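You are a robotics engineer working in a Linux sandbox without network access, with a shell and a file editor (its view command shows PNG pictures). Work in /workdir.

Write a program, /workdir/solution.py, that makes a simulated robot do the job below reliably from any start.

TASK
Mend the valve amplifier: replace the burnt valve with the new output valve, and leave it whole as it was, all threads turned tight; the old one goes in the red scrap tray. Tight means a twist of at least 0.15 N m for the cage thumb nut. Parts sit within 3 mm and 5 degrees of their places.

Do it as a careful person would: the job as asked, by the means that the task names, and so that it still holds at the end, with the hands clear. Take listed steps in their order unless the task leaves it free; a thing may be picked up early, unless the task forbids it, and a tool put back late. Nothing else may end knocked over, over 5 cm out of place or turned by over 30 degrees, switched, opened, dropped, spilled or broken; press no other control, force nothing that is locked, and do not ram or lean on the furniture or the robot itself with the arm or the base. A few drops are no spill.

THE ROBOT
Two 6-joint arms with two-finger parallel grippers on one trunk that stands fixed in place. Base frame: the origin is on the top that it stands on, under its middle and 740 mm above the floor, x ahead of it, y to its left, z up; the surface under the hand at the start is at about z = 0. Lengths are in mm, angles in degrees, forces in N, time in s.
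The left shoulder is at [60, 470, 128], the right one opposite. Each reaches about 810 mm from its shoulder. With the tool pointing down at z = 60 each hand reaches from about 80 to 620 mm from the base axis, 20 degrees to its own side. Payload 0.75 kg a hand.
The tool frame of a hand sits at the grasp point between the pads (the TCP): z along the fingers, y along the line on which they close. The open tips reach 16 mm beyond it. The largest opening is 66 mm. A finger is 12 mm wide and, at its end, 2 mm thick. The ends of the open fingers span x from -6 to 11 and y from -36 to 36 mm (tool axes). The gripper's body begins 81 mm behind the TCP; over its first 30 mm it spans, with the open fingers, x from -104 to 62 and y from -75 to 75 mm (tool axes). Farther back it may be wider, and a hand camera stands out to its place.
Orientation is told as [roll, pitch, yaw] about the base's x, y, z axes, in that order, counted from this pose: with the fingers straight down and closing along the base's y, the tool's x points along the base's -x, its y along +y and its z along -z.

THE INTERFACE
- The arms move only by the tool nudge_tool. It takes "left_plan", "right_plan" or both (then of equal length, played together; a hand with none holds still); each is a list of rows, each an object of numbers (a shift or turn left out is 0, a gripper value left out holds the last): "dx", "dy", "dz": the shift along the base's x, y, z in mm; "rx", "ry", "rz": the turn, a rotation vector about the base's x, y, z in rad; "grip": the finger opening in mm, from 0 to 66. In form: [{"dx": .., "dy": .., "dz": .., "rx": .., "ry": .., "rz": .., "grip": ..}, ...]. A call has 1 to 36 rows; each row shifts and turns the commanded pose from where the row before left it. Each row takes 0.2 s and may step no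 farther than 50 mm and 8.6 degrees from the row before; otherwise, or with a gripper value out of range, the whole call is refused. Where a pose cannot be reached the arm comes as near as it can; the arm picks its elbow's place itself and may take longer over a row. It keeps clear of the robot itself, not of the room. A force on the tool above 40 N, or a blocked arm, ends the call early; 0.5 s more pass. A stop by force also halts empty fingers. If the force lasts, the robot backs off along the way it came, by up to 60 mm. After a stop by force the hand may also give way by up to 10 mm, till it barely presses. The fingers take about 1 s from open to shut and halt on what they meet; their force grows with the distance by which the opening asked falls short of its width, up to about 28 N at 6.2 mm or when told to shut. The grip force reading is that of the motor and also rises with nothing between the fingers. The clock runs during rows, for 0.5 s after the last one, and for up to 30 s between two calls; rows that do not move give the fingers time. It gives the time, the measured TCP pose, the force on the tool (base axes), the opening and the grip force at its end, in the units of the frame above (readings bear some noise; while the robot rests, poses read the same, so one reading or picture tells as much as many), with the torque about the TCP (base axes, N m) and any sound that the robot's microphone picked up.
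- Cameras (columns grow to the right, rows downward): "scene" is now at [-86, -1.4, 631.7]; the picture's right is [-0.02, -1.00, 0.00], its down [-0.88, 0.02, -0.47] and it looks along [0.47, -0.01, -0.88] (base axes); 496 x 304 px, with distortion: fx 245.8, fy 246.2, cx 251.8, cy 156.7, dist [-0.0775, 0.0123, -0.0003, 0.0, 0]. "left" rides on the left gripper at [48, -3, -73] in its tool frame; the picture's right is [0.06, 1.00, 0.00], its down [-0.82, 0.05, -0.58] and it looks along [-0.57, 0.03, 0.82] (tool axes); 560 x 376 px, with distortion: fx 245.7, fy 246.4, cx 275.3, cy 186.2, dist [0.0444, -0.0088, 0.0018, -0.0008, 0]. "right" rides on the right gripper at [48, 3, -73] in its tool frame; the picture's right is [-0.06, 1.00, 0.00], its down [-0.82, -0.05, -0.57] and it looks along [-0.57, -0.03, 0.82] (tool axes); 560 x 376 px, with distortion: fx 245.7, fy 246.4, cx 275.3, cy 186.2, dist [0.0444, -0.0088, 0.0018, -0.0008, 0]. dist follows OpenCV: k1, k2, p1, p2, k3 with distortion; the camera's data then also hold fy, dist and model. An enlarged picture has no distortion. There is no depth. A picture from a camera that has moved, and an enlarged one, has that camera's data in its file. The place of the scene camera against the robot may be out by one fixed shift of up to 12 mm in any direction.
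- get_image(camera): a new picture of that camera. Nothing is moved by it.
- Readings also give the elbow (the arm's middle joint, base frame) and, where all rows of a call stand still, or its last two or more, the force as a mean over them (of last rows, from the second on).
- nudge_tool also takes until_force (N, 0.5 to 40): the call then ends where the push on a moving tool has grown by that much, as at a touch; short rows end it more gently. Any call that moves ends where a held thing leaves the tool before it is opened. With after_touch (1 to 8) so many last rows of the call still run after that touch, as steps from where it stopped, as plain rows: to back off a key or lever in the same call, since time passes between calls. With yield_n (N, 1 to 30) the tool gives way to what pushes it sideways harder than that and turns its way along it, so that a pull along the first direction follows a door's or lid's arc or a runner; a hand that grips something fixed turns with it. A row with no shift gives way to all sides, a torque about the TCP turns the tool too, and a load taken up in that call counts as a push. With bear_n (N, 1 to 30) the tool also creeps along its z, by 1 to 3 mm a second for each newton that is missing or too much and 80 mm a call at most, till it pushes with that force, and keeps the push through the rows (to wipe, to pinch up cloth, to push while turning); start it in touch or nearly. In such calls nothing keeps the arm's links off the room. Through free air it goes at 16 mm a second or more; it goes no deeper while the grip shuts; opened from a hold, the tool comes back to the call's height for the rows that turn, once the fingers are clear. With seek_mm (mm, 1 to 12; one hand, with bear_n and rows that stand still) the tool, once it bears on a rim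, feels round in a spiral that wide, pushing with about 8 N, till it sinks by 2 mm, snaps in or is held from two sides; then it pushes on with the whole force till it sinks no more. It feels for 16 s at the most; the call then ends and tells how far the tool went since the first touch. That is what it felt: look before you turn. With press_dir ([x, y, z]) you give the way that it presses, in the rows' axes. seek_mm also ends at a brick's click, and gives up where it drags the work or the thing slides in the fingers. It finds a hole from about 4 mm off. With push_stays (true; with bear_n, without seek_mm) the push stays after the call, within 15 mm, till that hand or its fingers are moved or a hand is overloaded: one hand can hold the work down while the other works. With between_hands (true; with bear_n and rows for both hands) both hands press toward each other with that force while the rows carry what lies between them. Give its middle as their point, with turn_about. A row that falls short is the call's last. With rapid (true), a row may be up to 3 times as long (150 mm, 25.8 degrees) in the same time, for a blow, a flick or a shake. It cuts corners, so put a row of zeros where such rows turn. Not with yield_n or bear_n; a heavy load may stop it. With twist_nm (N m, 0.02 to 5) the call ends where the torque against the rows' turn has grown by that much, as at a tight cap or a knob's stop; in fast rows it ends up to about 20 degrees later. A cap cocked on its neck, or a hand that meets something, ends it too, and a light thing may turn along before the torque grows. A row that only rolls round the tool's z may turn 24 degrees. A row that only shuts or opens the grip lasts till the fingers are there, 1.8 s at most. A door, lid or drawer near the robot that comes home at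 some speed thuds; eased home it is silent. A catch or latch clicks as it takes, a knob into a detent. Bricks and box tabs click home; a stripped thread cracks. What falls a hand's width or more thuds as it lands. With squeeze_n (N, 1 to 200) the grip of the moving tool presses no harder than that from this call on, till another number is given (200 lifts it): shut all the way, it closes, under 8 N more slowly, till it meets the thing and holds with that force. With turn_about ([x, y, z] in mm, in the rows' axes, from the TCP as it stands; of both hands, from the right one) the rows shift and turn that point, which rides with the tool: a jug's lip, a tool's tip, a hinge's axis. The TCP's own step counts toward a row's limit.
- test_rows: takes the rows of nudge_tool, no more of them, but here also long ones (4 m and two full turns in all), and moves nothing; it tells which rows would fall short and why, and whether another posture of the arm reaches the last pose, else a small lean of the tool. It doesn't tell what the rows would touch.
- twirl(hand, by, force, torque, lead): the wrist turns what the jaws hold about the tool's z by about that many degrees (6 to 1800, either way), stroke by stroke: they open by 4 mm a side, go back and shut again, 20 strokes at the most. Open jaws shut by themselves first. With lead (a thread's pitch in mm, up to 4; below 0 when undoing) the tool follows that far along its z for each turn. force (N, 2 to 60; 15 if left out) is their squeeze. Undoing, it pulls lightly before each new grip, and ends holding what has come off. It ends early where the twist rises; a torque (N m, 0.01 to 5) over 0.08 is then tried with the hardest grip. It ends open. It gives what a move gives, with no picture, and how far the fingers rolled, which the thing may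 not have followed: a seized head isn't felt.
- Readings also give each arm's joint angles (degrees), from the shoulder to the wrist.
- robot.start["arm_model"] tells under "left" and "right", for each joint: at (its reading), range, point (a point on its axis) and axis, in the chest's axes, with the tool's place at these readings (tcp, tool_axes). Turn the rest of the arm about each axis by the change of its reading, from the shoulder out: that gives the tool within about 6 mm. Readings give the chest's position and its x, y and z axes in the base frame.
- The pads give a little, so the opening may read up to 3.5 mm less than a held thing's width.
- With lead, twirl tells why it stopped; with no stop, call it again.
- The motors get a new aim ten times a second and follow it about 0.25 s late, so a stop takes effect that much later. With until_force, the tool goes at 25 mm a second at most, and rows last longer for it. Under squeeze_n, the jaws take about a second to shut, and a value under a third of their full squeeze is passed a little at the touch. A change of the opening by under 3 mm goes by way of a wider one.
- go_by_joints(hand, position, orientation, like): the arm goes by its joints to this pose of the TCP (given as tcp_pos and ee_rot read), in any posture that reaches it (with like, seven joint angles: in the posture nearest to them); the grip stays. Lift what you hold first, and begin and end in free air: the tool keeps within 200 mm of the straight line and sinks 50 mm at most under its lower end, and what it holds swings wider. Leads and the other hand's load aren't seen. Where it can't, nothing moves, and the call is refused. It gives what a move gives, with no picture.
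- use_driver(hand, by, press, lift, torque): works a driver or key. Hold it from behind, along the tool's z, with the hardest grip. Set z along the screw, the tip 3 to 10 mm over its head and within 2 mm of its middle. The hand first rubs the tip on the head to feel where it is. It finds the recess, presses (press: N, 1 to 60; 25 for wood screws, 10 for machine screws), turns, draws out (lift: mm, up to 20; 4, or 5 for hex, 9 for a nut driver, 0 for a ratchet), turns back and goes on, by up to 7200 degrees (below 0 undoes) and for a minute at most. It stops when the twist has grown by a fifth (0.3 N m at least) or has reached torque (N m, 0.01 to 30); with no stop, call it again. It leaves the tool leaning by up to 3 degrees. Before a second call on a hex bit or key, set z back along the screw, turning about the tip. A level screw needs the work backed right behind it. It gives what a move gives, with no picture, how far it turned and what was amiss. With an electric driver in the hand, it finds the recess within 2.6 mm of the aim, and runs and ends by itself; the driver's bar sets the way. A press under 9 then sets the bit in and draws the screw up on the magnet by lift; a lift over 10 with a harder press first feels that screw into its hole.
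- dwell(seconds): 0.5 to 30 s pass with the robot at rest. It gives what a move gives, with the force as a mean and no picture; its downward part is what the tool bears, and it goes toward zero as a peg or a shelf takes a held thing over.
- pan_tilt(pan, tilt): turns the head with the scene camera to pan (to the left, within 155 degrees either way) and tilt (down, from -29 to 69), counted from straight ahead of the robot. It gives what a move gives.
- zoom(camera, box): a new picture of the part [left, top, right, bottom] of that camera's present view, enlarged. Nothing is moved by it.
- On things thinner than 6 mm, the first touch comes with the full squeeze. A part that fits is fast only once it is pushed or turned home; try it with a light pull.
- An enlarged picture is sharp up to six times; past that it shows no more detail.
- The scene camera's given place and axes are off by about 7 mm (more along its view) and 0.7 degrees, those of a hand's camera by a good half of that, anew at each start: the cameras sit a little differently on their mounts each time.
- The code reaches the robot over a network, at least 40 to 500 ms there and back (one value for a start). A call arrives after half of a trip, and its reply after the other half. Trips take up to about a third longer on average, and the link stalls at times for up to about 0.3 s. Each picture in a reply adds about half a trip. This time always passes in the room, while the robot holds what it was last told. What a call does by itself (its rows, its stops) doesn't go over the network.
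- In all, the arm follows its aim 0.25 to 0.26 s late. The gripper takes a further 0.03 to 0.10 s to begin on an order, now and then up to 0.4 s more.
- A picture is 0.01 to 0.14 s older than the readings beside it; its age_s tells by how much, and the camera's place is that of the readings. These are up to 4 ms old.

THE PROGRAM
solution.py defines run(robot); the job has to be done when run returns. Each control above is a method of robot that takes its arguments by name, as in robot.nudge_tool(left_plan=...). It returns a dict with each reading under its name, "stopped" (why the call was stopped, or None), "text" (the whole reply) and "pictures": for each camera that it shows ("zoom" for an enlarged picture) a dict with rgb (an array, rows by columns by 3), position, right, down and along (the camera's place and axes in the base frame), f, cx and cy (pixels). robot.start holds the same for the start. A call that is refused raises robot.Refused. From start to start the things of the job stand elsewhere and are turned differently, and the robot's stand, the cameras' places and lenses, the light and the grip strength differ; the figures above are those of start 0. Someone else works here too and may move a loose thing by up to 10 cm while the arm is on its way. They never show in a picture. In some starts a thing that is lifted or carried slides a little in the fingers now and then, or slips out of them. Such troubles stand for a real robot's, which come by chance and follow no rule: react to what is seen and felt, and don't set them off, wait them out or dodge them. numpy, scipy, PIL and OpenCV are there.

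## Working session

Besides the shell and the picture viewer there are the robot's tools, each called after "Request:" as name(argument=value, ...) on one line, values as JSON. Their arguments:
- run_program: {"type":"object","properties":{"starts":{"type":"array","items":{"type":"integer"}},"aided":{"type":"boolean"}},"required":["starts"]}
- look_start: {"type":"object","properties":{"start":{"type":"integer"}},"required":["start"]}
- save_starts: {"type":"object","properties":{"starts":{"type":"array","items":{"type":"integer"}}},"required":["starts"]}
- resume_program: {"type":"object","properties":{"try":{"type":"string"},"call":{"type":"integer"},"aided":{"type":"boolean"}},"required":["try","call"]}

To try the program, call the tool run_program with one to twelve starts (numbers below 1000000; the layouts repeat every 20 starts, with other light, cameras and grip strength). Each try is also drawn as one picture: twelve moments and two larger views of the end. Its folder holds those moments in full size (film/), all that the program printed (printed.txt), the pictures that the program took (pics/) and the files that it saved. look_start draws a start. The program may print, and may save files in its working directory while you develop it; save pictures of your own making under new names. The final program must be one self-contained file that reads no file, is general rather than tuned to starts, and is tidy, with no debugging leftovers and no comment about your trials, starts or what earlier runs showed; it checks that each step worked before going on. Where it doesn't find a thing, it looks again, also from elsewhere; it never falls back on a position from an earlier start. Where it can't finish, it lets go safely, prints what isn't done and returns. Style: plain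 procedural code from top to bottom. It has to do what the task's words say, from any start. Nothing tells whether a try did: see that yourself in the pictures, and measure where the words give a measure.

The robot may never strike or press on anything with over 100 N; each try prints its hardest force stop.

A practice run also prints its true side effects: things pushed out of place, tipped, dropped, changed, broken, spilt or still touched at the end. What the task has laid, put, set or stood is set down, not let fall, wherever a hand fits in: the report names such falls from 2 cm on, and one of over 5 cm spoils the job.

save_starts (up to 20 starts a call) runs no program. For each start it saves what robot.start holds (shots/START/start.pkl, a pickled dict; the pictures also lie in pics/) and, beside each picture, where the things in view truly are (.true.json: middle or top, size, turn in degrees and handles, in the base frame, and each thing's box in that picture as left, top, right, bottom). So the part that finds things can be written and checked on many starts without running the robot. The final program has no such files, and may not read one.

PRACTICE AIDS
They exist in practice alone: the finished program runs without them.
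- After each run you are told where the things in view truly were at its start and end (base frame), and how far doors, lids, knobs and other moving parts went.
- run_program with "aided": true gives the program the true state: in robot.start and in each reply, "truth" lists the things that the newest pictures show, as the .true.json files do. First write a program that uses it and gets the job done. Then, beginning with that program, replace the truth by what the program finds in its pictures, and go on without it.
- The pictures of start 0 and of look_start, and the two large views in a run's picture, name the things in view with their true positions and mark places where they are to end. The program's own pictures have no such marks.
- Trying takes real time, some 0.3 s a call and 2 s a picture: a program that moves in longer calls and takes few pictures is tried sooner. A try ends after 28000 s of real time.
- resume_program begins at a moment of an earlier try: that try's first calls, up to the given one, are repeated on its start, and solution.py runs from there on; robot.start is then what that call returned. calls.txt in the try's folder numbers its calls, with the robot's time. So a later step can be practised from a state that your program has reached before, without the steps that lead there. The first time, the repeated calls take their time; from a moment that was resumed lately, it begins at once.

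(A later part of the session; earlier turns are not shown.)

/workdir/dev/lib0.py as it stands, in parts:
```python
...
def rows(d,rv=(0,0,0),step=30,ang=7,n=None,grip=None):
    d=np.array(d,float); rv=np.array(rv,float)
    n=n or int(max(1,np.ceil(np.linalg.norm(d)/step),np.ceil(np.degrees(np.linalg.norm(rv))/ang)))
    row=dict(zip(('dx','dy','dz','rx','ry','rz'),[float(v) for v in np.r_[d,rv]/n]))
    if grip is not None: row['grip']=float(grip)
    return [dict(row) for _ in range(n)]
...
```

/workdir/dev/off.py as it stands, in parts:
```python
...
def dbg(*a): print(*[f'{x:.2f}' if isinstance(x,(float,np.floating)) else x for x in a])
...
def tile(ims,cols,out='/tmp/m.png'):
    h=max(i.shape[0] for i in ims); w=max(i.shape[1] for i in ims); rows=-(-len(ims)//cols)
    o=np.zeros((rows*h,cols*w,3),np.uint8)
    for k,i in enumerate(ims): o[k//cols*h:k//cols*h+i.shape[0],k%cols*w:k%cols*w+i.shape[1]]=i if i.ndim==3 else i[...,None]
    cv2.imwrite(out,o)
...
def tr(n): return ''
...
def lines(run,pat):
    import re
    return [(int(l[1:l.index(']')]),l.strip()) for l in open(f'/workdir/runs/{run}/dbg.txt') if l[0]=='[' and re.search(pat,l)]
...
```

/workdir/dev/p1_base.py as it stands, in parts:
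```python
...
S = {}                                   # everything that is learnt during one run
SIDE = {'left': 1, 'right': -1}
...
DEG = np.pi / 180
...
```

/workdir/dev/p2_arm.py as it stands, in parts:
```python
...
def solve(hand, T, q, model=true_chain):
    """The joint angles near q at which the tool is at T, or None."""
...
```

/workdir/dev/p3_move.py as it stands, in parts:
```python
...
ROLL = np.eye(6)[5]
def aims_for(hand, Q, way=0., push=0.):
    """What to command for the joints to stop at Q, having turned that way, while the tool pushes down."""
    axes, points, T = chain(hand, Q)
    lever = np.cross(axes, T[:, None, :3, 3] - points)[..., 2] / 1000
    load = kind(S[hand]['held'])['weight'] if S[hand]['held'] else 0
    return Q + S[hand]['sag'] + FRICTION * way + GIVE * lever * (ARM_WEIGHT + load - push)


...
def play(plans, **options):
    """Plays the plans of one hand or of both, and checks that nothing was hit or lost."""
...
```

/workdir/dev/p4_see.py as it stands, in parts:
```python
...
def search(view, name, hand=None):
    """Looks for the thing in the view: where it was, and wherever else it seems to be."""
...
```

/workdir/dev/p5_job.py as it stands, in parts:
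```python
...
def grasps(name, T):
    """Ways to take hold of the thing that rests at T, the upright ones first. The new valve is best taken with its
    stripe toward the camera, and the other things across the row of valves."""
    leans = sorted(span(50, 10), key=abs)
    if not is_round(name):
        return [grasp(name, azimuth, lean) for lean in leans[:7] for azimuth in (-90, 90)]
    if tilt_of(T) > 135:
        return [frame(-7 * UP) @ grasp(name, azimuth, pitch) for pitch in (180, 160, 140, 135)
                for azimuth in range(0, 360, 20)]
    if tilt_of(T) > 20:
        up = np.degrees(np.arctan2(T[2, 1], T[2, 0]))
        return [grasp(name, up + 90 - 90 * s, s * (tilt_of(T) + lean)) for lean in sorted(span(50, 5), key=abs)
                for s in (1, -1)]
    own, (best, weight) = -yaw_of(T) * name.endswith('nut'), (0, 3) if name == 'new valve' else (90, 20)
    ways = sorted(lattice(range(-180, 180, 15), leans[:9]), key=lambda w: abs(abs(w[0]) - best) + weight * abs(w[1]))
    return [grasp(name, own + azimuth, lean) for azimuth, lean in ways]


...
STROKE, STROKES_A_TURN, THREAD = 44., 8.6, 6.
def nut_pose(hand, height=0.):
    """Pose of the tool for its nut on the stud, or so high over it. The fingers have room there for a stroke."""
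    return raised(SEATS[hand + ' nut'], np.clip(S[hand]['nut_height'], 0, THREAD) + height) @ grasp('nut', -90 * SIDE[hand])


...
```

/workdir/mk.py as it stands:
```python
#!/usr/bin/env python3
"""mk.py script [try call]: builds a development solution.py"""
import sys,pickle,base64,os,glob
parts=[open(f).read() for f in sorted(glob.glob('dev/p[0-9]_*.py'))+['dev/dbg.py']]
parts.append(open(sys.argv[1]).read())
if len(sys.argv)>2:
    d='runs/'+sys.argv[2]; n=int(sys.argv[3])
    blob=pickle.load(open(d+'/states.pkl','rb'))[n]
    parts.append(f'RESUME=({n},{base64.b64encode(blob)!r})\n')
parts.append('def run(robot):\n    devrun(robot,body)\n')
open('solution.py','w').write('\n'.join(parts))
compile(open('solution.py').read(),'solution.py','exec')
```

Request:
run_program(starts=[200,201,202,203,206,207,209,210,212,213,218,219])

```text
start 200: the program ran to its end; ended at 871 s after 379 calls; force stops 0; side effects: none; picture: runs/031_start200/film.png
truly, at the start (base frame, mm): valve cage middle [252.0, 50.0, 104.0], turned -90.0 degrees; output valve middle [252.0, 104.0, 100.0], turned -90.0 degrees; output valve middle [135.0, -181.0, 43.0], turned 143.0 degrees; rectifier valve middle [252.0, -4.0, 100.0], turned -90.0 degrees; cage thumb nut middle [252.0, 172.0, 68.0], turned -90.0 degrees; cage thumb nut middle [252.0, -72.0, 68.0], turned -90.0 degrees; burnt valve middle [252.0, 50.0, 100.0], turned -90.0 degrees; red scrap tray top [345.0, -225.0, 4.0], turned -90.0 degrees; amplifier chassis middle [293.0, 50.0, 62.0], turned -90.0 degrees; scrap tray middle [345.0, -225.0, 17.0], turned -90.0 degrees; valve holder middle [235.0, -270.0, 10.0], turned 0.0 degrees; leaflet middle [595.0, 81.0, 133.0], turned -95.0 degrees
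truly, at the end (base frame, mm): valve cage middle [252.0, 51.0, 104.0], turned -90.0 degrees; output valve middle [252.0, 104.0, 100.0], turned -90.0 degrees; output valve middle [252.0, 50.0, 100.0], turned -90.0 degrees; rectifier valve middle [252.0, -4.0, 100.0], turned -90.0 degrees; cage thumb nut middle [252.0, 172.0, 67.0], turned -4.0 degrees; cage thumb nut middle [252.0, -72.0, 67.0], turned -48.0 degrees; burnt valve middle [346.0, -224.0, 19.0], turned 170.0 degrees; red scrap tray top [345.0, -225.0, 4.0], turned -90.0 degrees; valve holder middle [235.0, -270.0, 10.0], turned 0.0 degrees; scrap tray middle [345.0, -225.0, 17.0], turned -90.0 degrees; amplifier chassis middle [293.0, 50.0, 62.0], turned -90.0 degrees; leaflet middle [595.0, 81.0, 133.0], turned -95.0 degrees
The amplifier is mended.

start 201: the program ran to its end; ended at 854 s after 426 calls; force stops 0; side effects: none; picture: runs/031_start201/film.png
truly, at the start (base frame, mm): valve cage middle [252.0, 50.0, 104.0], turned -90.0 degrees; output valve middle [252.0, 104.0, 100.0], turned -90.0 degrees; output valve middle [114.0, 111.0, 43.0], turned -36.0 degrees; rectifier valve middle [252.0, -4.0, 100.0], turned -90.0 degrees; cage thumb nut middle [252.0, 172.0, 68.0], turned -90.0 degrees; cage thumb nut middle [252.0, -72.0, 68.0], turned -90.0 degrees; burnt valve middle [252.0, 50.0, 100.0], turned -90.0 degrees; red scrap tray top [345.0, -225.0, 4.0], turned -90.0 degrees; amplifier chassis middle [293.0, 50.0, 62.0], turned -90.0 degrees; scrap tray middle [345.0, -225.0, 17.0], turned -90.0 degrees; valve holder middle [235.0, -270.0, 10.0], turned 0.0 degrees; leaflet middle [577.0, -53.0, 133.0], turned -97.0 degrees
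truly, at the end (base frame, mm): valve cage middle [251.0, 50.0, 104.0], turned -90.0 degrees; output valve middle [252.0, 104.0, 100.0], turned -90.0 degrees; output valve middle [252.0, 50.0, 100.0], turned -90.0 degrees; rectifier valve middle [252.0, -4.0, 100.0], turned -90.0 degrees; cage thumb nut middle [252.0, 172.0, 67.0], turned -80.0 degrees; cage thumb nut middle [252.0, -72.0, 67.0], turned -23.0 degrees; burnt valve middle [344.0, -226.0, 19.0], turned 170.0 degrees; red scrap tray top [345.0, -225.0, 4.0], turned -90.0 degrees; valve holder middle [235.0, -270.0, 10.0], turned 0.0 degrees; scrap tray middle [345.0, -225.0, 17.0], turned -90.0 degrees; amplifier chassis middle [293.0, 50.0, 62.0], turned -90.0 degrees; leaflet middle [577.0, -53.0, 133.0], turned -97.0 degrees
putting the thumb nuts on: the right nut is nowhere to be seen
The amplifier is mended.

start 202: the program ran to its end; ended at 854 s after 346 calls; force stops 0; side effects: none; picture: runs/031_start202/film.png
truly, at the start (base frame, mm): valve cage middle [202.0, 100.0, 104.0], turned -90.0 degrees; output valve middle [202.0, 154.0, 100.0], turned -90.0 degrees; output valve middle [42.0, 138.0, 43.0], turned 111.0 degrees; rectifier valve middle [202.0, 46.0, 100.0], turned -90.0 degrees; cage thumb nut middle [202.0, 222.0, 68.0], turned -90.0 degrees; cage thumb nut middle [202.0, -22.0, 68.0], turned -90.0 degrees; burnt valve middle [202.0, 100.0, 100.0], turned -90.0 degrees; red scrap tray top [295.0, -175.0, 4.0], turned -90.0 degrees; amplifier chassis middle [243.0, 100.0, 62.0], turned -90.0 degrees; leaflet middle [524.0, 91.0, 133.0], turned -86.0 degrees; valve holder middle [185.0, -220.0, 10.0], turned 0.0 degrees; scrap tray middle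 [295.0, -175.0, 17.0], turned -90.0 degrees
truly, at the end (base frame, mm): valve cage middle [203.0, 99.0, 104.0], turned -90.0 degrees; output valve middle [202.0, 154.0, 100.0], turned -90.0 degrees; output valve middle [202.0, 100.0, 100.0], turned -90.0 degrees; rectifier valve middle [202.0, 46.0, 100.0], turned -90.0 degrees; cage thumb nut middle [202.0, 222.0, 67.0], turned -56.0 degrees; cage thumb nut middle [202.0, -22.0, 67.0], turned -53.0 degrees; burnt valve middle [297.0, -172.0, 20.0], turned 46.0 degrees; red scrap tray top [295.0, -175.0, 4.0], turned -90.0 degrees; valve holder middle [185.0, -220.0, 10.0], turned 0.0 degrees; scrap tray middle [295.0, -175.0, 17.0], turned -90.0 degrees; amplifier chassis middle [243.0, 100.0, 62.0], turned -90.0 degrees; leaflet middle [524.0, 91.0, 133.0], turned -86.0 degrees
The amplifier is mended.

start 203: the program ran to its end; ended at 861 s after 374 calls; force stops 0; side effects: none; picture: runs/031_start203/film.png
truly, at the start (base frame, mm): valve cage middle [252.0, 50.0, 104.0], turned -90.0 degrees; output valve middle [252.0, 104.0, 100.0], turned -90.0 degrees; output valve middle [114.0, 8.0, 43.0], turned 144.0 degrees; rectifier valve middle [252.0, -4.0, 100.0], turned -90.0 degrees; cage thumb nut middle [252.0, 172.0, 68.0], turned -90.0 degrees; cage thumb nut middle [252.0, -72.0, 68.0], turned -90.0 degrees; burnt valve middle [252.0, 50.0, 100.0], turned -90.0 degrees; red scrap tray top [345.0, -225.0, 4.0], turned -90.0 degrees; amplifier chassis middle [293.0, 50.0, 62.0], turned -90.0 degrees; scrap tray middle [345.0, -225.0, 17.0], turned -90.0 degrees; valve holder middle [235.0, -270.0, 10.0], turned 0.0 degrees; leaflet middle [532.0, -54.0, 133.0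], turned -89.0 degrees
truly, at the end (base frame, mm): valve cage middle [252.0, 50.0, 104.0], turned -90.0 degrees; output valve middle [252.0, 104.0, 100.0], turned -90.0 degrees; output valve middle [252.0, 50.0, 100.0], turned -90.0 degrees; rectifier valve middle [252.0, -4.0, 100.0], turned -90.0 degrees; cage thumb nut middle [252.0, 172.0, 67.0], turned -72.0 degrees; cage thumb nut middle [252.0, -72.0, 67.0], turned -150.0 degrees; burnt valve middle [343.0, -213.0, 20.0], turned 153.0 degrees; red scrap tray top [345.0, -225.0, 4.0], turned -90.0 degrees; valve holder middle [235.0, -270.0, 10.0], turned 0.0 degrees; scrap tray middle [345.0, -225.0, 17.0], turned -90.0 degrees; amplifier chassis middle [293.0, 50.0, 62.0], turned -90.0 degrees; leaflet middle [532.0, -54.0, 133.0], turned -89.0 degrees
putting the thumb nuts on: the right nut is not where it was
The amplifier is mended.

start 206: the program ran to its end; ended at 789 s after 341 calls; force stops 0; side effects: none; picture: runs/031_start206/film.png
truly, at the start (base frame, mm): valve cage middle [252.0, 50.0, 104.0], turned -90.0 degrees; output valve middle [252.0, 104.0, 100.0], turned -90.0 degrees; output valve middle [102.0, -216.0, 43.0], turned -77.0 degrees; rectifier valve middle [252.0, -4.0, 100.0], turned -90.0 degrees; cage thumb nut middle [252.0, 172.0, 68.0], turned -90.0 degrees; cage thumb nut middle [252.0, -72.0, 68.0], turned -90.0 degrees; burnt valve middle [252.0, 50.0, 100.0], turned -90.0 degrees; red scrap tray top [345.0, -225.0, 4.0], turned -90.0 degrees; amplifier chassis middle [293.0, 50.0, 62.0], turned -90.0 degrees; scrap tray middle [345.0, -225.0, 17.0], turned -90.0 degrees; valve holder middle [235.0, -270.0, 10.0], turned 0.0 degrees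; leaflet middle [508.0, -26.0, 133.0], turned -90.0 degrees
truly, at the end (base frame, mm): valve cage middle [252.0, 50.0, 104.0], turned -90.0 degrees; output valve middle [252.0, 104.0, 100.0], turned -90.0 degrees; output valve middle [252.0, 50.0, 100.0], turned -91.0 degrees; rectifier valve middle [252.0, -4.0, 100.0], turned -90.0 degrees; cage thumb nut middle [252.0, 172.0, 67.0], turned -19.0 degrees; cage thumb nut middle [252.0, -72.0, 67.0], turned 160.0 degrees; burnt valve middle [346.0, -217.0, 19.0], turned 170.0 degrees; red scrap tray top [345.0, -225.0, 4.0], turned -90.0 degrees; valve holder middle [235.0, -270.0, 10.0], turned 0.0 degrees; scrap tray middle [345.0, -225.0, 17.0], turned -90.0 degrees; amplifier chassis middle [293.0, 50.0, 62.0], turned -90.0 degrees; leaflet middle [508.0, -26.0, 133.0], turned -90.0 degrees
The amplifier is mended.

start 207: the program ran to its end; ended at 736 s after 336 calls; force stops 0; side effects: none; picture: runs/031_start207/film.png
truly, at the start (base frame, mm): valve cage middle [152.0, 0.0, 104.0], turned -90.0 degrees; output valve middle [152.0, 54.0, 100.0], turned -90.0 degrees; output valve middle [41.0, -135.0, 43.0], turned 90.0 degrees; rectifier valve middle [152.0, -54.0, 100.0], turned -90.0 degrees; cage thumb nut middle [152.0, 122.0, 68.0], turned -90.0 degrees; cage thumb nut middle [152.0, -122.0, 68.0], turned -90.0 degrees; burnt valve middle [152.0, 0.0, 100.0], turned -90.0 degrees; red scrap tray top [245.0, -275.0, 4.0], turned -90.0 degrees; scrap tray middle [245.0, -275.0, 17.0], turned -90.0 degrees; valve holder middle [135.0, -320.0, 10.0], turned 0.0 degrees; amplifier chassis middle [193.0, 0.0, 62.0], turned -90.0 degrees; leaflet middle [454.0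, 48.0, 133.0], turned -77.0 degrees
truly, at the end (base frame, mm): valve cage middle [153.0, -1.0, 104.0], turned -90.0 degrees; output valve middle [152.0, 54.0, 100.0], turned -90.0 degrees; output valve middle [152.0, 0.0, 100.0], turned -89.0 degrees; rectifier valve middle [152.0, -54.0, 100.0], turned -90.0 degrees; cage thumb nut middle [152.0, 122.0, 67.0], turned -73.0 degrees; cage thumb nut middle [152.0, -122.0, 67.0], turned -13.0 degrees; burnt valve middle [242.0, -278.0, 19.0], turned -170.0 degrees; red scrap tray top [245.0, -275.0, 4.0], turned -90.0 degrees; scrap tray middle [245.0, -275.0, 17.0], turned -90.0 degrees; valve holder middle [135.0, -320.0, 10.0], turned 0.0 degrees; leaflet middle [454.0, 48.0, 133.0], turned -77.0 degrees; amplifier chassis middle [193.0, 0.0, 62.0], turned -90.0 degrees
The amplifier is mended.

start 209: the program ran to its end; ended at 886 s after 345 calls; force stops 0; side effects: none; picture: runs/031_start209/film.png
truly, at the start (base frame, mm): valve cage middle [152.0, 50.0, 104.0], turned -90.0 degrees; output valve middle [152.0, 104.0, 100.0], turned -90.0 degrees; output valve middle [41.0, 115.0, 43.0], turned 72.0 degrees; rectifier valve middle [152.0, -4.0, 100.0], turned -90.0 degrees; cage thumb nut middle [152.0, 172.0, 68.0], turned -90.0 degrees; cage thumb nut middle [152.0, -72.0, 68.0], turned -90.0 degrees; burnt valve middle [152.0, 50.0, 100.0], turned -90.0 degrees; red scrap tray top [245.0, -225.0, 4.0], turned -90.0 degrees; leaflet middle [430.0, 23.0, 133.0], turned -86.0 degrees; amplifier chassis middle [193.0, 50.0, 62.0], turned -90.0 degrees; scrap tray middle [245.0, -225.0, 17.0], turned -90.0 degrees; valve holder middle [135.0, -270.0, 10.0], turned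 0.0 degrees
truly, at the end (base frame, mm): valve cage middle [152.0, 49.0, 104.0], turned -90.0 degrees; output valve middle [152.0, 104.0, 100.0], turned -90.0 degrees; output valve middle [152.0, 50.0, 100.0], turned -90.0 degrees; rectifier valve middle [152.0, -4.0, 100.0], turned -90.0 degrees; cage thumb nut middle [152.0, 172.0, 67.0], turned -21.0 degrees; cage thumb nut middle [152.0, -72.0, 67.0], turned -53.0 degrees; burnt valve middle [245.0, -228.0, 19.0], turned -170.0 degrees; red scrap tray top [245.0, -225.0, 4.0], turned -90.0 degrees; scrap tray middle [245.0, -225.0, 17.0], turned -90.0 degrees; valve holder middle [135.0, -270.0, 10.0], turned 0.0 degrees; amplifier chassis middle [193.0, 50.0, 62.0], turned -90.0 degrees; leaflet middle [430.0, 23.0, 133.0], turned -86.0 degrees
The amplifier is mended.

start 210: the program ran to its end; ended at 1000 s after 405 calls; force stops 0; side effects: none; picture: runs/031_start210/film.png
truly, at the start (base frame, mm): valve cage middle [252.0, 50.0, 104.0], turned -90.0 degrees; output valve middle [252.0, 104.0, 100.0], turned -90.0 degrees; output valve middle [109.0, 129.0, 43.0], turned 42.0 degrees; rectifier valve middle [252.0, -4.0, 100.0], turned -90.0 degrees; cage thumb nut middle [252.0, 172.0, 68.0], turned -90.0 degrees; cage thumb nut middle [252.0, -72.0, 68.0], turned -90.0 degrees; burnt valve middle [252.0, 50.0, 100.0], turned -90.0 degrees; red scrap tray top [345.0, -225.0, 4.0], turned -90.0 degrees; amplifier chassis middle [293.0, 50.0, 62.0], turned -90.0 degrees; leaflet middle [540.0, 30.0, 133.0], turned -97.0 degrees; scrap tray middle [345.0, -225.0, 17.0], turned -90.0 degrees; valve holder middle [235.0, -270.0, 10.0], turned 0.0 degrees
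truly, at the end (base frame, mm): valve cage middle [252.0, 50.0, 104.0], turned -90.0 degrees; output valve middle [252.0, 104.0, 100.0], turned -90.0 degrees; output valve middle [252.0, 50.0, 100.0], turned -90.0 degrees; rectifier valve middle [252.0, -4.0, 100.0], turned -90.0 degrees; cage thumb nut middle [252.0, 172.0, 67.0], turned -82.0 degrees; cage thumb nut middle [252.0, -72.0, 67.0], turned -23.0 degrees; burnt valve middle [345.0, -217.0, 19.0], turned 171.0 degrees; red scrap tray top [345.0, -225.0, 4.0], turned -90.0 degrees; valve holder middle [235.0, -270.0, 10.0], turned 0.0 degrees; scrap tray middle [345.0, -225.0, 17.0], turned -90.0 degrees; amplifier chassis middle [293.0, 50.0, 62.0], turned -90.0 degrees; leaflet middle [540.0, 30.0, 133.0], turned -97.0 degrees
putting the thumb nuts on: the right nut is not where it was
The amplifier is mended.

start 212: the program ran to its end; ended at 808 s after 348 calls; force stops 0; side effects: none; picture: runs/031_start212/film.png
truly, at the start (base frame, mm): valve cage middle [252.0, 50.0, 104.0], turned -90.0 degrees; output valve middle [252.0, 104.0, 100.0], turned -90.0 degrees; output valve middle [105.0, -190.0, 43.0], turned 177.0 degrees; rectifier valve middle [252.0, -4.0, 100.0], turned -90.0 degrees; cage thumb nut middle [252.0, 172.0, 68.0], turned -90.0 degrees; cage thumb nut middle [252.0, -72.0, 68.0], turned -90.0 degrees; burnt valve middle [252.0, 50.0, 100.0], turned -90.0 degrees; red scrap tray top [345.0, -225.0, 4.0], turned -90.0 degrees; amplifier chassis middle [293.0, 50.0, 62.0], turned -90.0 degrees; scrap tray middle [345.0, -225.0, 17.0], turned -90.0 degrees; valve holder middle [235.0, -270.0, 10.0], turned 0.0 degrees; leaflet middle [569.0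, 174.0, 133.0], turned -76.0 degrees
truly, at the end (base frame, mm): valve cage middle [253.0, 49.0, 104.0], turned -90.0 degrees; output valve middle [252.0, 104.0, 100.0], turned -90.0 degrees; output valve middle [252.0, 50.0, 100.0], turned -90.0 degrees; rectifier valve middle [252.0, -4.0, 100.0], turned -90.0 degrees; cage thumb nut middle [252.0, 172.0, 67.0], turned -85.0 degrees; cage thumb nut middle [252.0, -72.0, 67.0], turned 131.0 degrees; burnt valve middle [346.0, -217.0, 19.0], turned 170.0 degrees; red scrap tray top [345.0, -225.0, 4.0], turned -90.0 degrees; valve holder middle [235.0, -270.0, 10.0], turned 0.0 degrees; scrap tray middle [345.0, -225.0, 17.0], turned -90.0 degrees; amplifier chassis middle [293.0, 50.0, 62.0], turned -90.0 degrees; leaflet middle [569.0, 174.0, 133.0], turned -76.0 degrees
putting the thumb nuts on: the right nut is not where it was
The amplifier is mended.

start 213: the program ran to its end; ended at 918 s after 341 calls; force stops 0; side effects: none; picture: runs/031_start213/film.png
truly, at the start (base frame, mm): valve cage middle [252.0, 100.0, 104.0], turned -90.0 degrees; output valve middle [252.0, 154.0, 100.0], turned -90.0 degrees; output valve middle [116.0, -114.0, 43.0], turned 74.0 degrees; rectifier valve middle [252.0, 46.0, 100.0], turned -90.0 degrees; cage thumb nut middle [252.0, 222.0, 68.0], turned -90.0 degrees; cage thumb nut middle [252.0, -22.0, 68.0], turned -90.0 degrees; burnt valve middle [252.0, 100.0, 100.0], turned -90.0 degrees; red scrap tray top [345.0, -175.0, 4.0], turned -90.0 degrees; amplifier chassis middle [293.0, 100.0, 62.0], turned -90.0 degrees; leaflet middle [557.0, 191.0, 133.0], turned -106.0 degrees; valve holder middle [235.0, -220.0, 10.0],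 turned 0.0 degrees; scrap tray middle [345.0, -175.0, 17.0], turned -90.0 degrees
truly, at the end (base frame, mm): valve cage middle [252.0, 101.0, 104.0], turned -90.0 degrees; output valve middle [252.0, 154.0, 100.0], turned -90.0 degrees; output valve middle [252.0, 100.0, 100.0], turned -90.0 degrees; rectifier valve middle [252.0, 46.0, 100.0], turned -90.0 degrees; cage thumb nut middle [252.0, 222.0, 67.0], turned -111.0 degrees; cage thumb nut middle [252.0, -22.0, 67.0], turned -46.0 degrees; burnt valve middle [335.0, -170.0, 19.0], turned 174.0 degrees; red scrap tray top [345.0, -175.0, 4.0], turned -90.0 degrees; valve holder middle [235.0, -220.0, 10.0], turned 0.0 degrees; scrap tray middle [345.0, -175.0, 17.0], turned -90.0 degrees; amplifier chassis middle [293.0, 100.0, 62.0], turned -90.0 degrees; leaflet middle [557.0, 191.0, 133.0], turned -106.0 degrees
The amplifier is mended.

start 218: the program ran to its end; ended at 932 s after 424 calls; force stops 0; side effects: none; picture: runs/031_start218/film.png
truly, at the start (base frame, mm): valve cage middle [252.0, 100.0, 104.0], turned -90.0 degrees; output valve middle [252.0, 154.0, 100.0], turned -90.0 degrees; output valve middle [106.0, -61.0, 15.0], turned -172.0 degrees; rectifier valve middle [252.0, 46.0, 100.0], turned -90.0 degrees; cage thumb nut middle [252.0, 222.0, 68.0], turned -90.0 degrees; cage thumb nut middle [252.0, -22.0, 68.0], turned -90.0 degrees; burnt valve middle [252.0, 100.0, 100.0], turned -90.0 degrees; red scrap tray top [345.0, -175.0, 4.0], turned -90.0 degrees; amplifier chassis middle [293.0, 100.0, 62.0], turned -90.0 degrees; scrap tray middle [345.0, -175.0, 17.0], turned -90.0 degrees; leaflet middle [540.0, 152.0, 133.0], turned -81.0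 degrees; valve holder middle [143.0, -224.0, 10.0], turned 10.0 degrees
truly, at the end (base frame, mm): valve cage middle [252.0, 100.0, 104.0], turned -90.0 degrees; output valve middle [252.0, 154.0, 100.0], turned -90.0 degrees; output valve middle [252.0, 100.0, 100.0], turned -89.0 degrees; rectifier valve middle [252.0, 46.0, 100.0], turned -90.0 degrees; cage thumb nut middle [252.0, 222.0, 67.0], turned -114.0 degrees; cage thumb nut middle [252.0, -22.0, 67.0], turned 173.0 degrees; burnt valve middle [353.0, -170.0, 19.0], turned 4.0 degrees; red scrap tray top [345.0, -175.0, 4.0], turned -90.0 degrees; valve holder middle [143.0, -224.0, 10.0], turned 10.0 degrees; scrap tray middle [345.0, -175.0, 17.0], turned -90.0 degrees; amplifier chassis middle [293.0, 100.0, 62.0], turned -90.0 degrees; leaflet middle [540.0, 152.0, 133.0], turned -81.0 degrees
The amplifier is mended.

start 219: the program ran to its end; ended at 928 s after 364 calls; force stops 0; side effects: none; picture: runs/031_start219/film.png
truly, at the start (base frame, mm): valve cage middle [152.0, 50.0, 104.0], turned -90.0 degrees; output valve middle [152.0, 104.0, 100.0], turned -90.0 degrees; output valve middle [28.0, -116.0, 43.0], turned 137.0 degrees; rectifier valve middle [152.0, -4.0, 100.0], turned -90.0 degrees; cage thumb nut middle [152.0, 172.0, 68.0], turned -90.0 degrees; cage thumb nut middle [152.0, -72.0, 68.0], turned -90.0 degrees; burnt valve middle [152.0, 50.0, 100.0], turned -90.0 degrees; red scrap tray top [245.0, -225.0, 4.0], turned -90.0 degrees; amplifier chassis middle [193.0, 50.0, 62.0], turned -90.0 degrees; leaflet middle [486.0, 145.0, 133.0], turned -99.0 degrees; scrap tray middle [245.0, -225.0, 17.0], turned -90.0 degrees; valve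 holder middle [135.0, -270.0, 10.0], turned 0.0 degrees
truly, at the end (base frame, mm): valve cage middle [152.0, 49.0, 104.0], turned -90.0 degrees; output valve middle [152.0, 104.0, 100.0], turned -90.0 degrees; output valve middle [152.0, 50.0, 100.0], turned -90.0 degrees; rectifier valve middle [152.0, -4.0, 100.0], turned -90.0 degrees; cage thumb nut middle [152.0, 172.0, 67.0], turned -72.0 degrees; cage thumb nut middle [152.0, -72.0, 67.0], turned -14.0 degrees; burnt valve middle [236.0, -229.0, 19.0], turned -175.0 degrees; red scrap tray top [245.0, -225.0, 4.0], turned -90.0 degrees; scrap tray middle [245.0, -225.0, 17.0], turned -90.0 degrees; valve holder middle [135.0, -270.0, 10.0], turned 0.0 degrees; leaflet middle [486.0, 145.0, 133.0], turned -99.0 degrees; amplifier chassis middle [193.0, 50.0, 62.0], turned -90.0 degrees
The amplifier is mended.
```

```bash
cd /workdir; for r in runs/031*; do echo $r $(grep -o -E "heard: [a-z]+" $r/dbg.txt | cut -d' ' -f2 | tr '\n' ' '); grep twists $r/dbg.txt | python3 -c "
import sys,re,numpy as np
for l in sys.stdin:
    d=eval(l[l.index('{'):l.rindex('}')+1])
    print('    ',{h:(round(float(np.median(f)),2),l[-8:]) for h,(f,l) in d.items()})"; done; for s in 201 203 210 212; do echo == $s; grep -B5 -A7 TROUBLE runs/031_start$s/dbg.txt | grep -E "nut|TROUB" | grep -v survey | cut -c1-150; done
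```

```text
runs/031_start200 pop snap
     {'left': (0.11, [0.1, 0.16, 0.39, 0.45, 0.46, 0.41]), 'right': (0.11, [0.21, 0.34, 0.41, 0.41])}
runs/031_start201 pop snap
     {'left': (0.15, [0.13, 0.19, 0.41, 0.34, 0.36, 0.33]), 'right': (0.13, [0.13, 0.27, 0.47, 0.44, 0.45])}
runs/031_start202 pop snap
     {'left': (0.11, [0.13, 0.14, 0.42, 0.37, 0.37, 0.32]), 'right': (0.12, [0.15, 0.5, 0.45, 0.44, 0.45])}
runs/031_start203 pop snap
     {'left': (0.13, [0.11, 0.14, 0.28, 0.5, 0.49, 0.55]), 'right': (0.11, [0.16, 0.4, 0.27, 0.3, 0.28])}
runs/031_start206 pop snap
     {'left': (0.14, [0.18, 0.13, 0.46, 0.38, 0.43, 0.38]), 'right': (0.1, [0.34, 0.37, 0.42, 0.44])}
runs/031_start207 pop snap
     {'left': (0.12, [0.14, 0.17, 0.44, 0.48, 0.49, 0.51]), 'right': (0.13, [0.1, 0.27, 0.36, 0.27, 0.27])}
runs/031_start209 pop snap
     {'left': (0.12, [0.13, 0.17, 0.32, 0.35, 0.41, 0.33]), 'right': (0.11, [0.1, 0.24, 0.44, 0.44, 0.37])}
runs/031_start210 pop snap
     {'left': (0.15, [0.08, 0.17, 0.36, 0.36, 0.32, 0.29]), 'right': (0.14, [0.19, 0.18, 0.37, 0.36, 0.41, 0.42])}
runs/031_start212 pop snap
     {'left': (0.1, [0.16, 0.1, 0.46, 0.39, 0.4, 0.4]), 'right': (0.11, [0.11, 0.47, 0.47, 0.46, 0.51])}
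runs/031_start213 pop snap
     {'left': (0.13, [0.1, 0.08, 0.31, 0.33, 0.36, 0.4]), 'right': (0.15, [0.3, 0.31, 0.41, 0.39])}
runs/031_start218 pop snap
     {'left': (0.11, [0.09, 0.13, 0.39, 0.41, 0.45, 0.41]), 'right': (0.12, [0.15, 0.44, 0.48, 0.49, 0.51])}
runs/031_start219 pop snap
     {'left': (0.14, [0.13, 0.15, 0.44, 0.45, 0.46, 0.49]), 'right': (0.12, [0.1, 0.32, 0.24, 0.3, 0.25])}
== 201
[329] right nut at [ -87.93 -187.58    0.  ] score 0.43 n 68 x [ 0.03 -0.14 -0.08] [ 0. -0.  0.]
[330] right nut at [ -88. -184.    0.] score 0.45 n 68 x [ 0.22  0.01 -0.13] [-0.01  0.01  0.  ]
[331] right nut at [  -4. -240.    0.] score 0.36 n 130 x [-0.92 -0.51  0.46] [ 0.03 -0.06 -0.  ]
[332] TROUBLE putting the thumb nuts on the right nut is nowhere to be seen
[340] right nut at [ -88.37 -187.54    0.  ] score 0.56 n 78 x [-0.38  0.28 -0.03] [0.   0.02 0.  ]
== 203
[273] take right nut right [ -86.42 -191.04   23.51] tilt [0.02 0.01] yaw -90.0
[276] sight right nut score 0.00 n 68 x [0. 0. 0.] [0. 0. 0.]
[276] TROUBLE putting the thumb nuts on the right nut is not where it was
[286] right nut at [ -86.38 -189.73    0.  ] score 0.04 n 82 x [-0.01 -1.07  0.02] [ 0. -0.  0.]
[287] right nut at [ -80. -128.    0.] score 0.44 n 76 x [ 0.48  0.19 -0.  ] [-0.    0.01  0.  ]
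[288] right nut at [-252. -660.    0.] score 0.13 n 96 x [-0.66  0.11  0.01] [-0.01  0.   -0.  ]
== 210
[289] take right nut right [ -89.13 -186.37   23.52] tilt [0.01 0.  ] yaw 90.0
[291] sight right nut score 0.00 n 69 x [0. 0. 0.] [0. 0. 0.]
[291] TROUBLE putting the thumb nuts on the right nut is not where it was
[300] right nut at [ -89.37 -187.67    0.  ] score 0.03 n 82 x [ 3.01 -0.73  0.1 ] [ 0.  0. -0.]
[301] right nut at [-172. -212.    0.] score 0.65 n 71 x [-0.41  0.95 -0.08] [0.   0.01 0.  ]
== 212
[254] take right nut right [ -88.37 -189.84   23.5 ] tilt [0.01 0.01] yaw -90.0
[257] sight right nut score 0.00 n 68 x [-1.45 -3.41  0.  ] [ 0. -0. -0.]
[257] TROUBLE putting the thumb nuts on the right nut is not where it was
[267] right nut at [ -88.75 -188.25    0.  ] score 0.03 n 82 x [ 2.5  -0.51  0.08] [ 0.  0. -0.]
[268] right nut at [-100. -268.    0.] score 0.63 n 82 x [ 1.12 -0.74  0.07] [ 0.02  0.03 -0.  ]
```

```bash
cd /workdir; grep -E "twists|STEP" runs/031_start219/dbg.txt | cut -c1-60 | tail -4; cat > dev/h4.py <<'E'
def body():
    for hand in ('right','left'):
        q=solve(hand,nut_pose(hand),S[hand]['q']); aim=aims_for(hand,q)[0]
        for way in (-1,1):
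            half=ROLL*way*SIDE[hand]*STROKE/2*DEG
            here=np.r_[aim[:5],S[hand]['q'][5]]
            play({hand:[(here,None),(here,29),(aim-half,None),(aim-half,None),(aim-half,0)]})
            out=[]
            for k in np.linspace(-1,1,23 if way<0 else 23)[1:]:
                play({hand:[(aim+k*half,None)]})
                out.append((round(S['now'][hand+'_joint angles'][6]-aim[5]/DEG,1),S['now'][hand+'_ft_torque'][2]))
            print(hand,way,' '.join(f'{a}:{b}' for a,b in out),tr('cage thumb nut'))
E
N=$(grep twists runs/031_start219/dbg.txt | sed 's/\[\([0-9]*\)\].*/\1/'); echo $N; ./mk.py dev/h4.py 031_start219 $N; rm -f /tmp/m.png; python3 - <<'E'
exec(open('/workdir/dev/off.py').read())
import glob
fs=sorted(glob.glob('/workdir/runs/031_start201/f03[234]*right_nut0.jpg'))[:8]+sorted(glob.glob('/workdir/runs/031_start203/f028[6-9]*right_nut0.jpg'))
print([f[-26:] for f in fs])
tile([cv2.resize(cv2.imread(f),(400,245)) for f in fs],4)
E
```

```text
[243] STEP putting the thumb nuts on 587.80
[310] STEP tightening the thumb nuts 726.20
[352] twists {'left': ([0.11, 0.09, 0.1, 0.15, 0.18, 0.14, 0
[356] STEP the last check 913.20
352
['rt201/f0322_right_nut0.jpg', 'rt201/f0323_right_nut0.jpg', 'rt201/f0324_right_nut0.jpg', 'rt201/f0325_right_nut0.jpg', 'rt201/f0329_right_nut0.jpg', 'rt201/f0330_right_nut0.jpg', 'rt201/f0331_right_nut0.jpg', 'rt201/f0340_right_nut0.jpg', 'rt203/f0286_right_nut0.jpg', 'rt203/f0287_right_nut0.jpg', 'rt203/f0288_right_nut0.jpg']
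```

View /tmp/m.png

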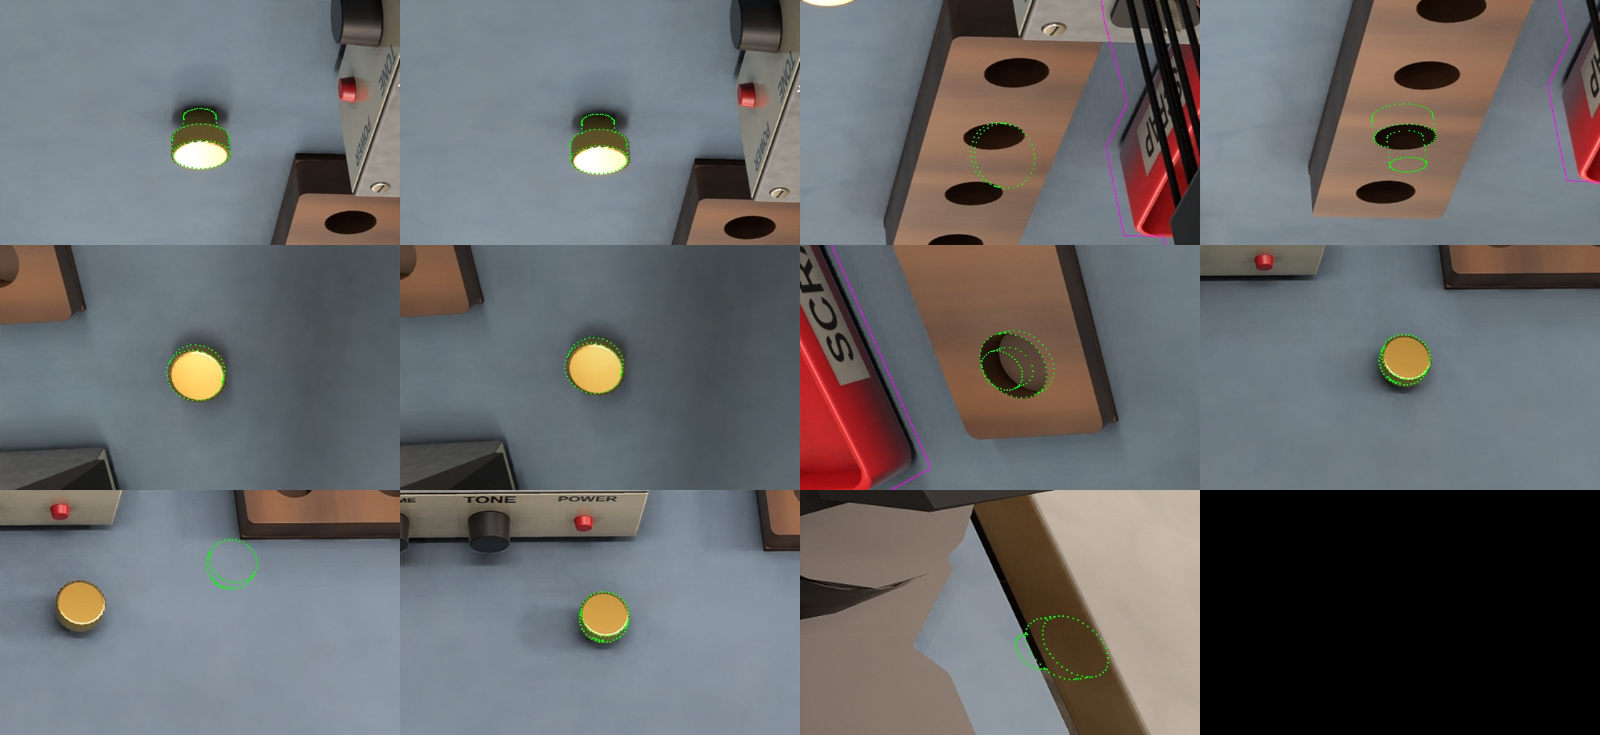

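```bash
cd /workdir; cat > /tmp/a.py <<'E'
exec(open('/workdir/dev/off.py').read())
import os,re
ims=[];rows=[]
for d in sorted(glob.glob('runs/02[4-9]*')+glob.glob('runs/03*')):
    r=os.path.basename(d)
    if not os.path.exists(d+'/dbg.txt'): continue
    for n,l in lines(r,r'^\[\d+\] (left nut|right nut|cage|tray|new valve|burnt valve) at '):
        name=l[l.index(']')+2:l.index(' at ')]; sc=float(re.search(r'score ([\d.]+)',l)[1])
        rows.append((name.split()[-1] if 'nut' in name else name,sc,d+f"/f{n:04d}_{name.replace(' ','_')}0.jpg"))
for name in ('nut','cage','tray','new valve','burnt valve'):
    s=np.array([x[1] for x in rows if x[0]==name]); print(name,len(s),np.histogram(s,np.arange(0.2,0.86,.05))[0])
sel=sorted([x for x in rows if .3<x[1]<.53 and os.path.exists(x[2])],key=lambda x:(x[0],x[1]))
print(len(sel))
for name,sc,f in sel[:48]:
    im=cv2.imread(f); h,w=im.shape[:2]; im=cv2.resize(im[:,(w-h)//2:(w+h)//2],(190,190)); cv2.putText(im,f'{name} {sc}',(3,15),0,.5,(255,255,255),1); ims.append(im)
tile(ims,8)
E
rm -f /tmp/m.png; python3 /tmp/a.py
```

```text
nut 888 [ 10  37  17   5  32  40  18 146 390 123   0   0   0]
cage 448 [32  5 22  4  0  0  0  0 12 21 24  5 51]
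tray 478 [  0   0   0   0   0   0   1   9  29  28  38  78 149]
new valve 970 [138 127 137  60   9   5   4  53 134  77  14   0   0]
burnt valve 2334 [454 478 331 187  45  50  13  34   2  10  81  97   5]
860
```

View /tmp/m.png

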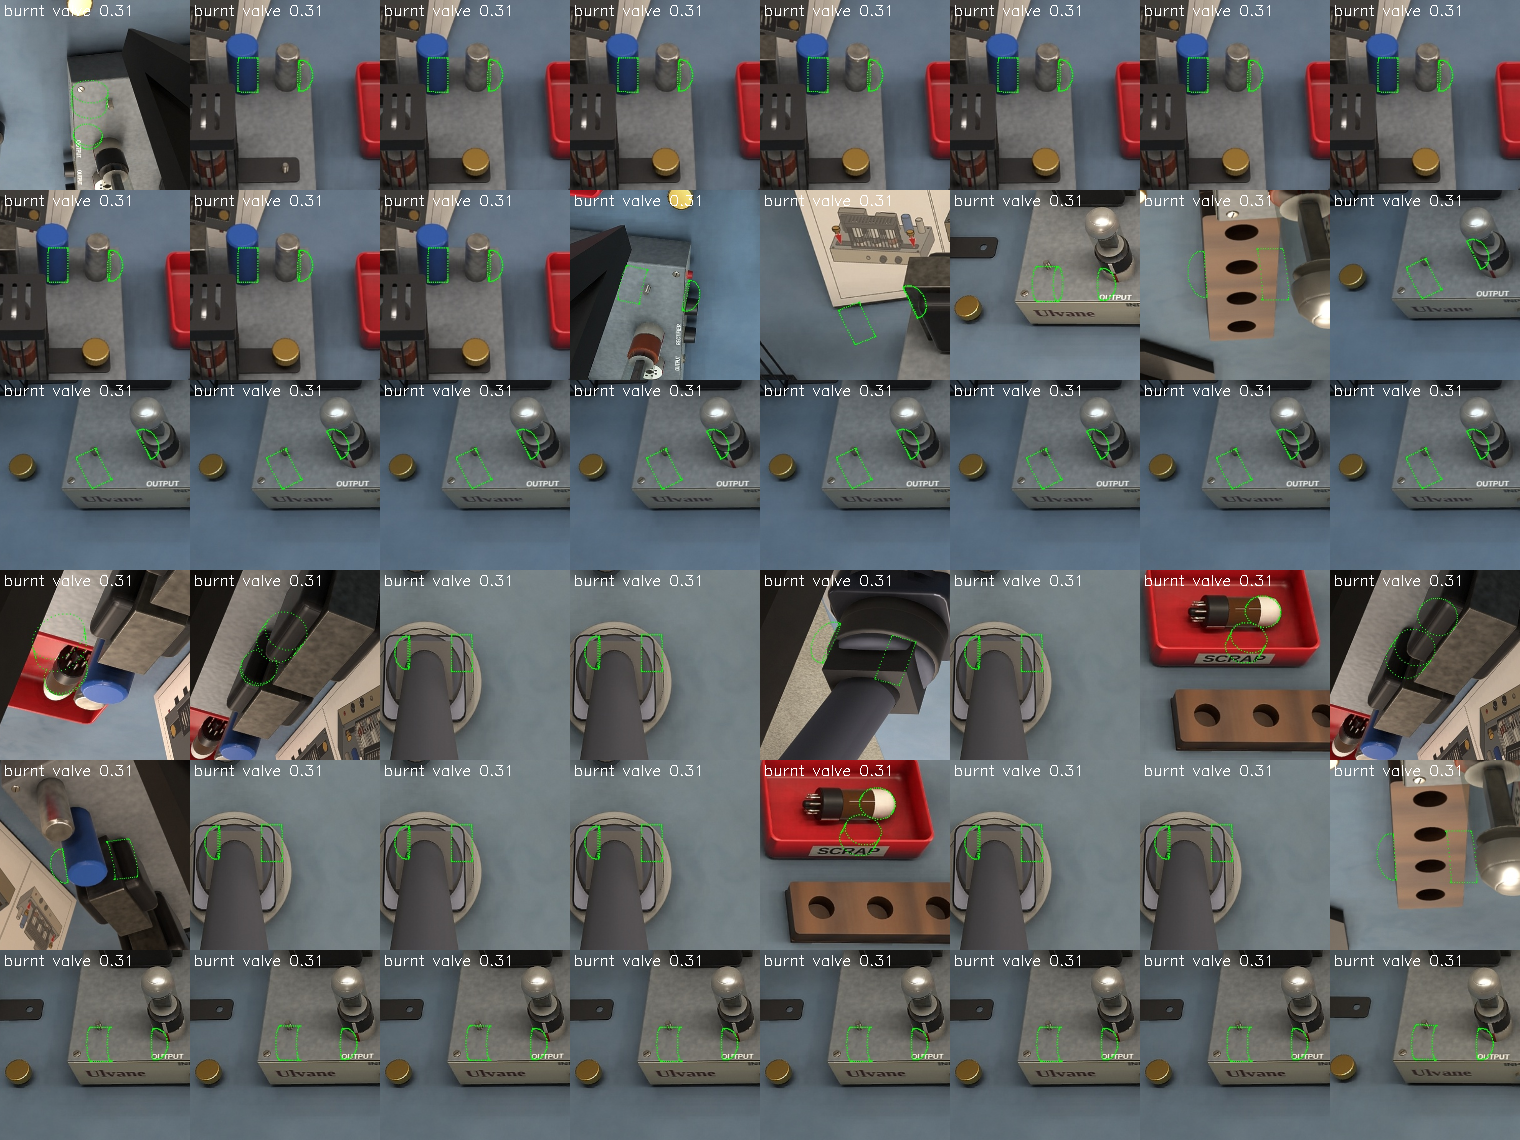

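Request:
resume_program(try="031_start219", call=352, aided=true)

```text
start 219: the program ran to its end; ended at 1016 s after 92 calls; force stops 0; side effects: va nut is still touched; va nut is still touched; picture: runs/032_start219/film.png
truly, at the start (base frame, mm): valve cage middle [152.0, 50.0, 104.0], turned -90.0 degrees; output valve middle [152.0, 104.0, 100.0], turned -90.0 degrees; output valve middle [28.0, -116.0, 43.0], turned 137.0 degrees; rectifier valve middle [152.0, -4.0, 100.0], turned -90.0 degrees; cage thumb nut middle [152.0, 172.0, 68.0], turned -90.0 degrees; cage thumb nut middle [152.0, -72.0, 68.0], turned -90.0 degrees; burnt valve middle [152.0, 50.0, 100.0], turned -90.0 degrees; red scrap tray top [245.0, -225.0, 4.0], turned -90.0 degrees; amplifier chassis middle [193.0, 50.0, 62.0], turned -90.0 degrees; leaflet middle [486.0, 145.0, 133.0], turned -99.0 degrees; scrap tray middle [245.0, -225.0, 17.0], turned -90.0 degrees; valve holder middle [135.0, -270.0, 10.0], turned 0.0 degrees
truly, at the end (base frame, mm): valve cage middle [152.0, 49.0, 104.0], turned -90.0 degrees; output valve middle [152.0, 104.0, 100.0], turned -90.0 degrees; output valve middle [152.0, 50.0, 100.0], turned -90.0 degrees; rectifier valve middle [152.0, -4.0, 100.0], turned -90.0 degrees; cage thumb nut middle [152.0, -72.0, 67.0], turned -12.0 degrees; burnt valve middle [236.0, -229.0, 19.0], turned -175.0 degrees; red scrap tray top [245.0, -225.0, 4.0], turned -90.0 degrees; amplifier chassis middle [193.0, 50.0, 62.0], turned -90.0 degrees; scrap tray middle [245.0, -225.0, 17.0], turned -90.0 degrees; valve holder middle [135.0, -270.0, 10.0], turned 0.0 degrees; leaflet middle [486.0, 145.0, 133.0], turned -99.0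 degrees
right -1 -20.9:0.3 -18.9:0.37 -16.9:0.43 -15.0:0.46 -13.0:0.49 -10.9:0.45 -8.8:0.45 -7.2:0.44 -5.0:0.34 -2.8:0.42 -0.7:0.33 1.3:0.26 3.3:0.26 5.2:0.35 7.0:0.4 9.2:0.41 11.1:0.47 13.3:0.44 14.9:0.48 17.0:0.4 19.2:0.42 21.4:0.37 [([0.0, 122.0, 67.0], -72.0, 0), ([0.0, -122.0, 67.0], -19.0, 0)]
right 1 21.4:-0.41 19.1:-0.43 17.4:-0.33 15.2:-0.38 13.3:-0.3 11.3:-0.3 8.9:-0.35 7.2:-0.3 5.0:-0.37 3.2:-0.43 1.2:-0.49 -0.6:-0.45 -2.8:-0.39 -5.1:-0.43 -7.0:-0.39 -8.9:-0.33 -11.1:-0.29 -13.1:-0.28 -15.0:-0.27 -16.9:-0.22 -18.9:-0.3 -20.8:-0.35 [([0.0, 122.0, 67.0], -72.0, 0), ([0.0, -122.0, 67.0], -13.0, 0)]
left -1 21.3:0.37 19.5:0.47 17.1:0.36 15.0:0.36 13.5:0.38 10.9:0.32 9.3:0.31 6.9:0.31 5.5:0.38 3.7:0.44 1.4:0.51 -0.2:0.47 -2.6:0.49 -4.9:0.37 -6.3:0.5 -8.3:0.45 -10.9:0.35 -12.8:0.38 -15.5:0.26 -16.6:0.29 -18.7:0.4 -20.8:0.44 [([0.0, 122.0, 67.0], -76.0, 0), ([0.0, -122.0, 67.0], -12.0, 0)]
left 1 -20.8:-0.29 -18.3:-0.26 -16.9:-0.46 -15.1:-0.48 -13.1:-0.47 -11.2:-0.52 -9.0:-0.49 -6.9:-0.43 -5.0:-0.42 -3.1:-0.36 -0.9:-0.36 1.1:-0.36 3.6:-0.23 5.2:-0.34 7.3:-0.36 9.0:-0.4 11.1:-0.44 13.2:-0.46 15.3:-0.4 17.3:-0.42 19.1:-0.38 21.5:-0.33 [([0.0, 122.0, 67.0], -62.0, 0), ([0.0, -122.0, 67.0], -12.0, 0)]
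```

```bash
cd /workdir; cat > /tmp/a.py <<'E'
exec(open('/workdir/dev/off.py').read())
import os,re
ims=[];rows=[]
for d in sorted(glob.glob('runs/02[4-9]*')+glob.glob('runs/03*')):
    r=os.path.basename(d); seen=set()
    if not os.path.exists(d+'/dbg.txt'): continue
    for n,l in lines(r,r'^\[\d+\] (left nut|right nut) at '):
        name=l[l.index(']')+2:l.index(' at ')]; sc=float(re.search(r'score ([\d.]+)',l)[1])
        key=(name,round(sc*25))
        if key not in seen: rows.append((r[-3:],sc,d+f"/f{n:04d}_{name.replace(' ','_')}0.jpg"))
        seen.add(key)
sel=sorted([x for x in rows if .32<x[1]<.52 and os.path.exists(x[2])],key=lambda x:x[1])
print(len(sel))
for name,sc,f in sel[::1+len(sel)//61]:
    im=cv2.imread(f); h,w=im.shape[:2]; im=cv2.resize(im[40:-40,(w-h)//2+40:(w+h)//2-40],(130,130)); cv2.putText(im,f'{name} {sc}',(3,15),0,.5,(255,255,255),1); ims.append(im)
tile(ims,10)
E
rm -f /tmp/m.png; python3 /tmp/a.py
```

```text
24
```

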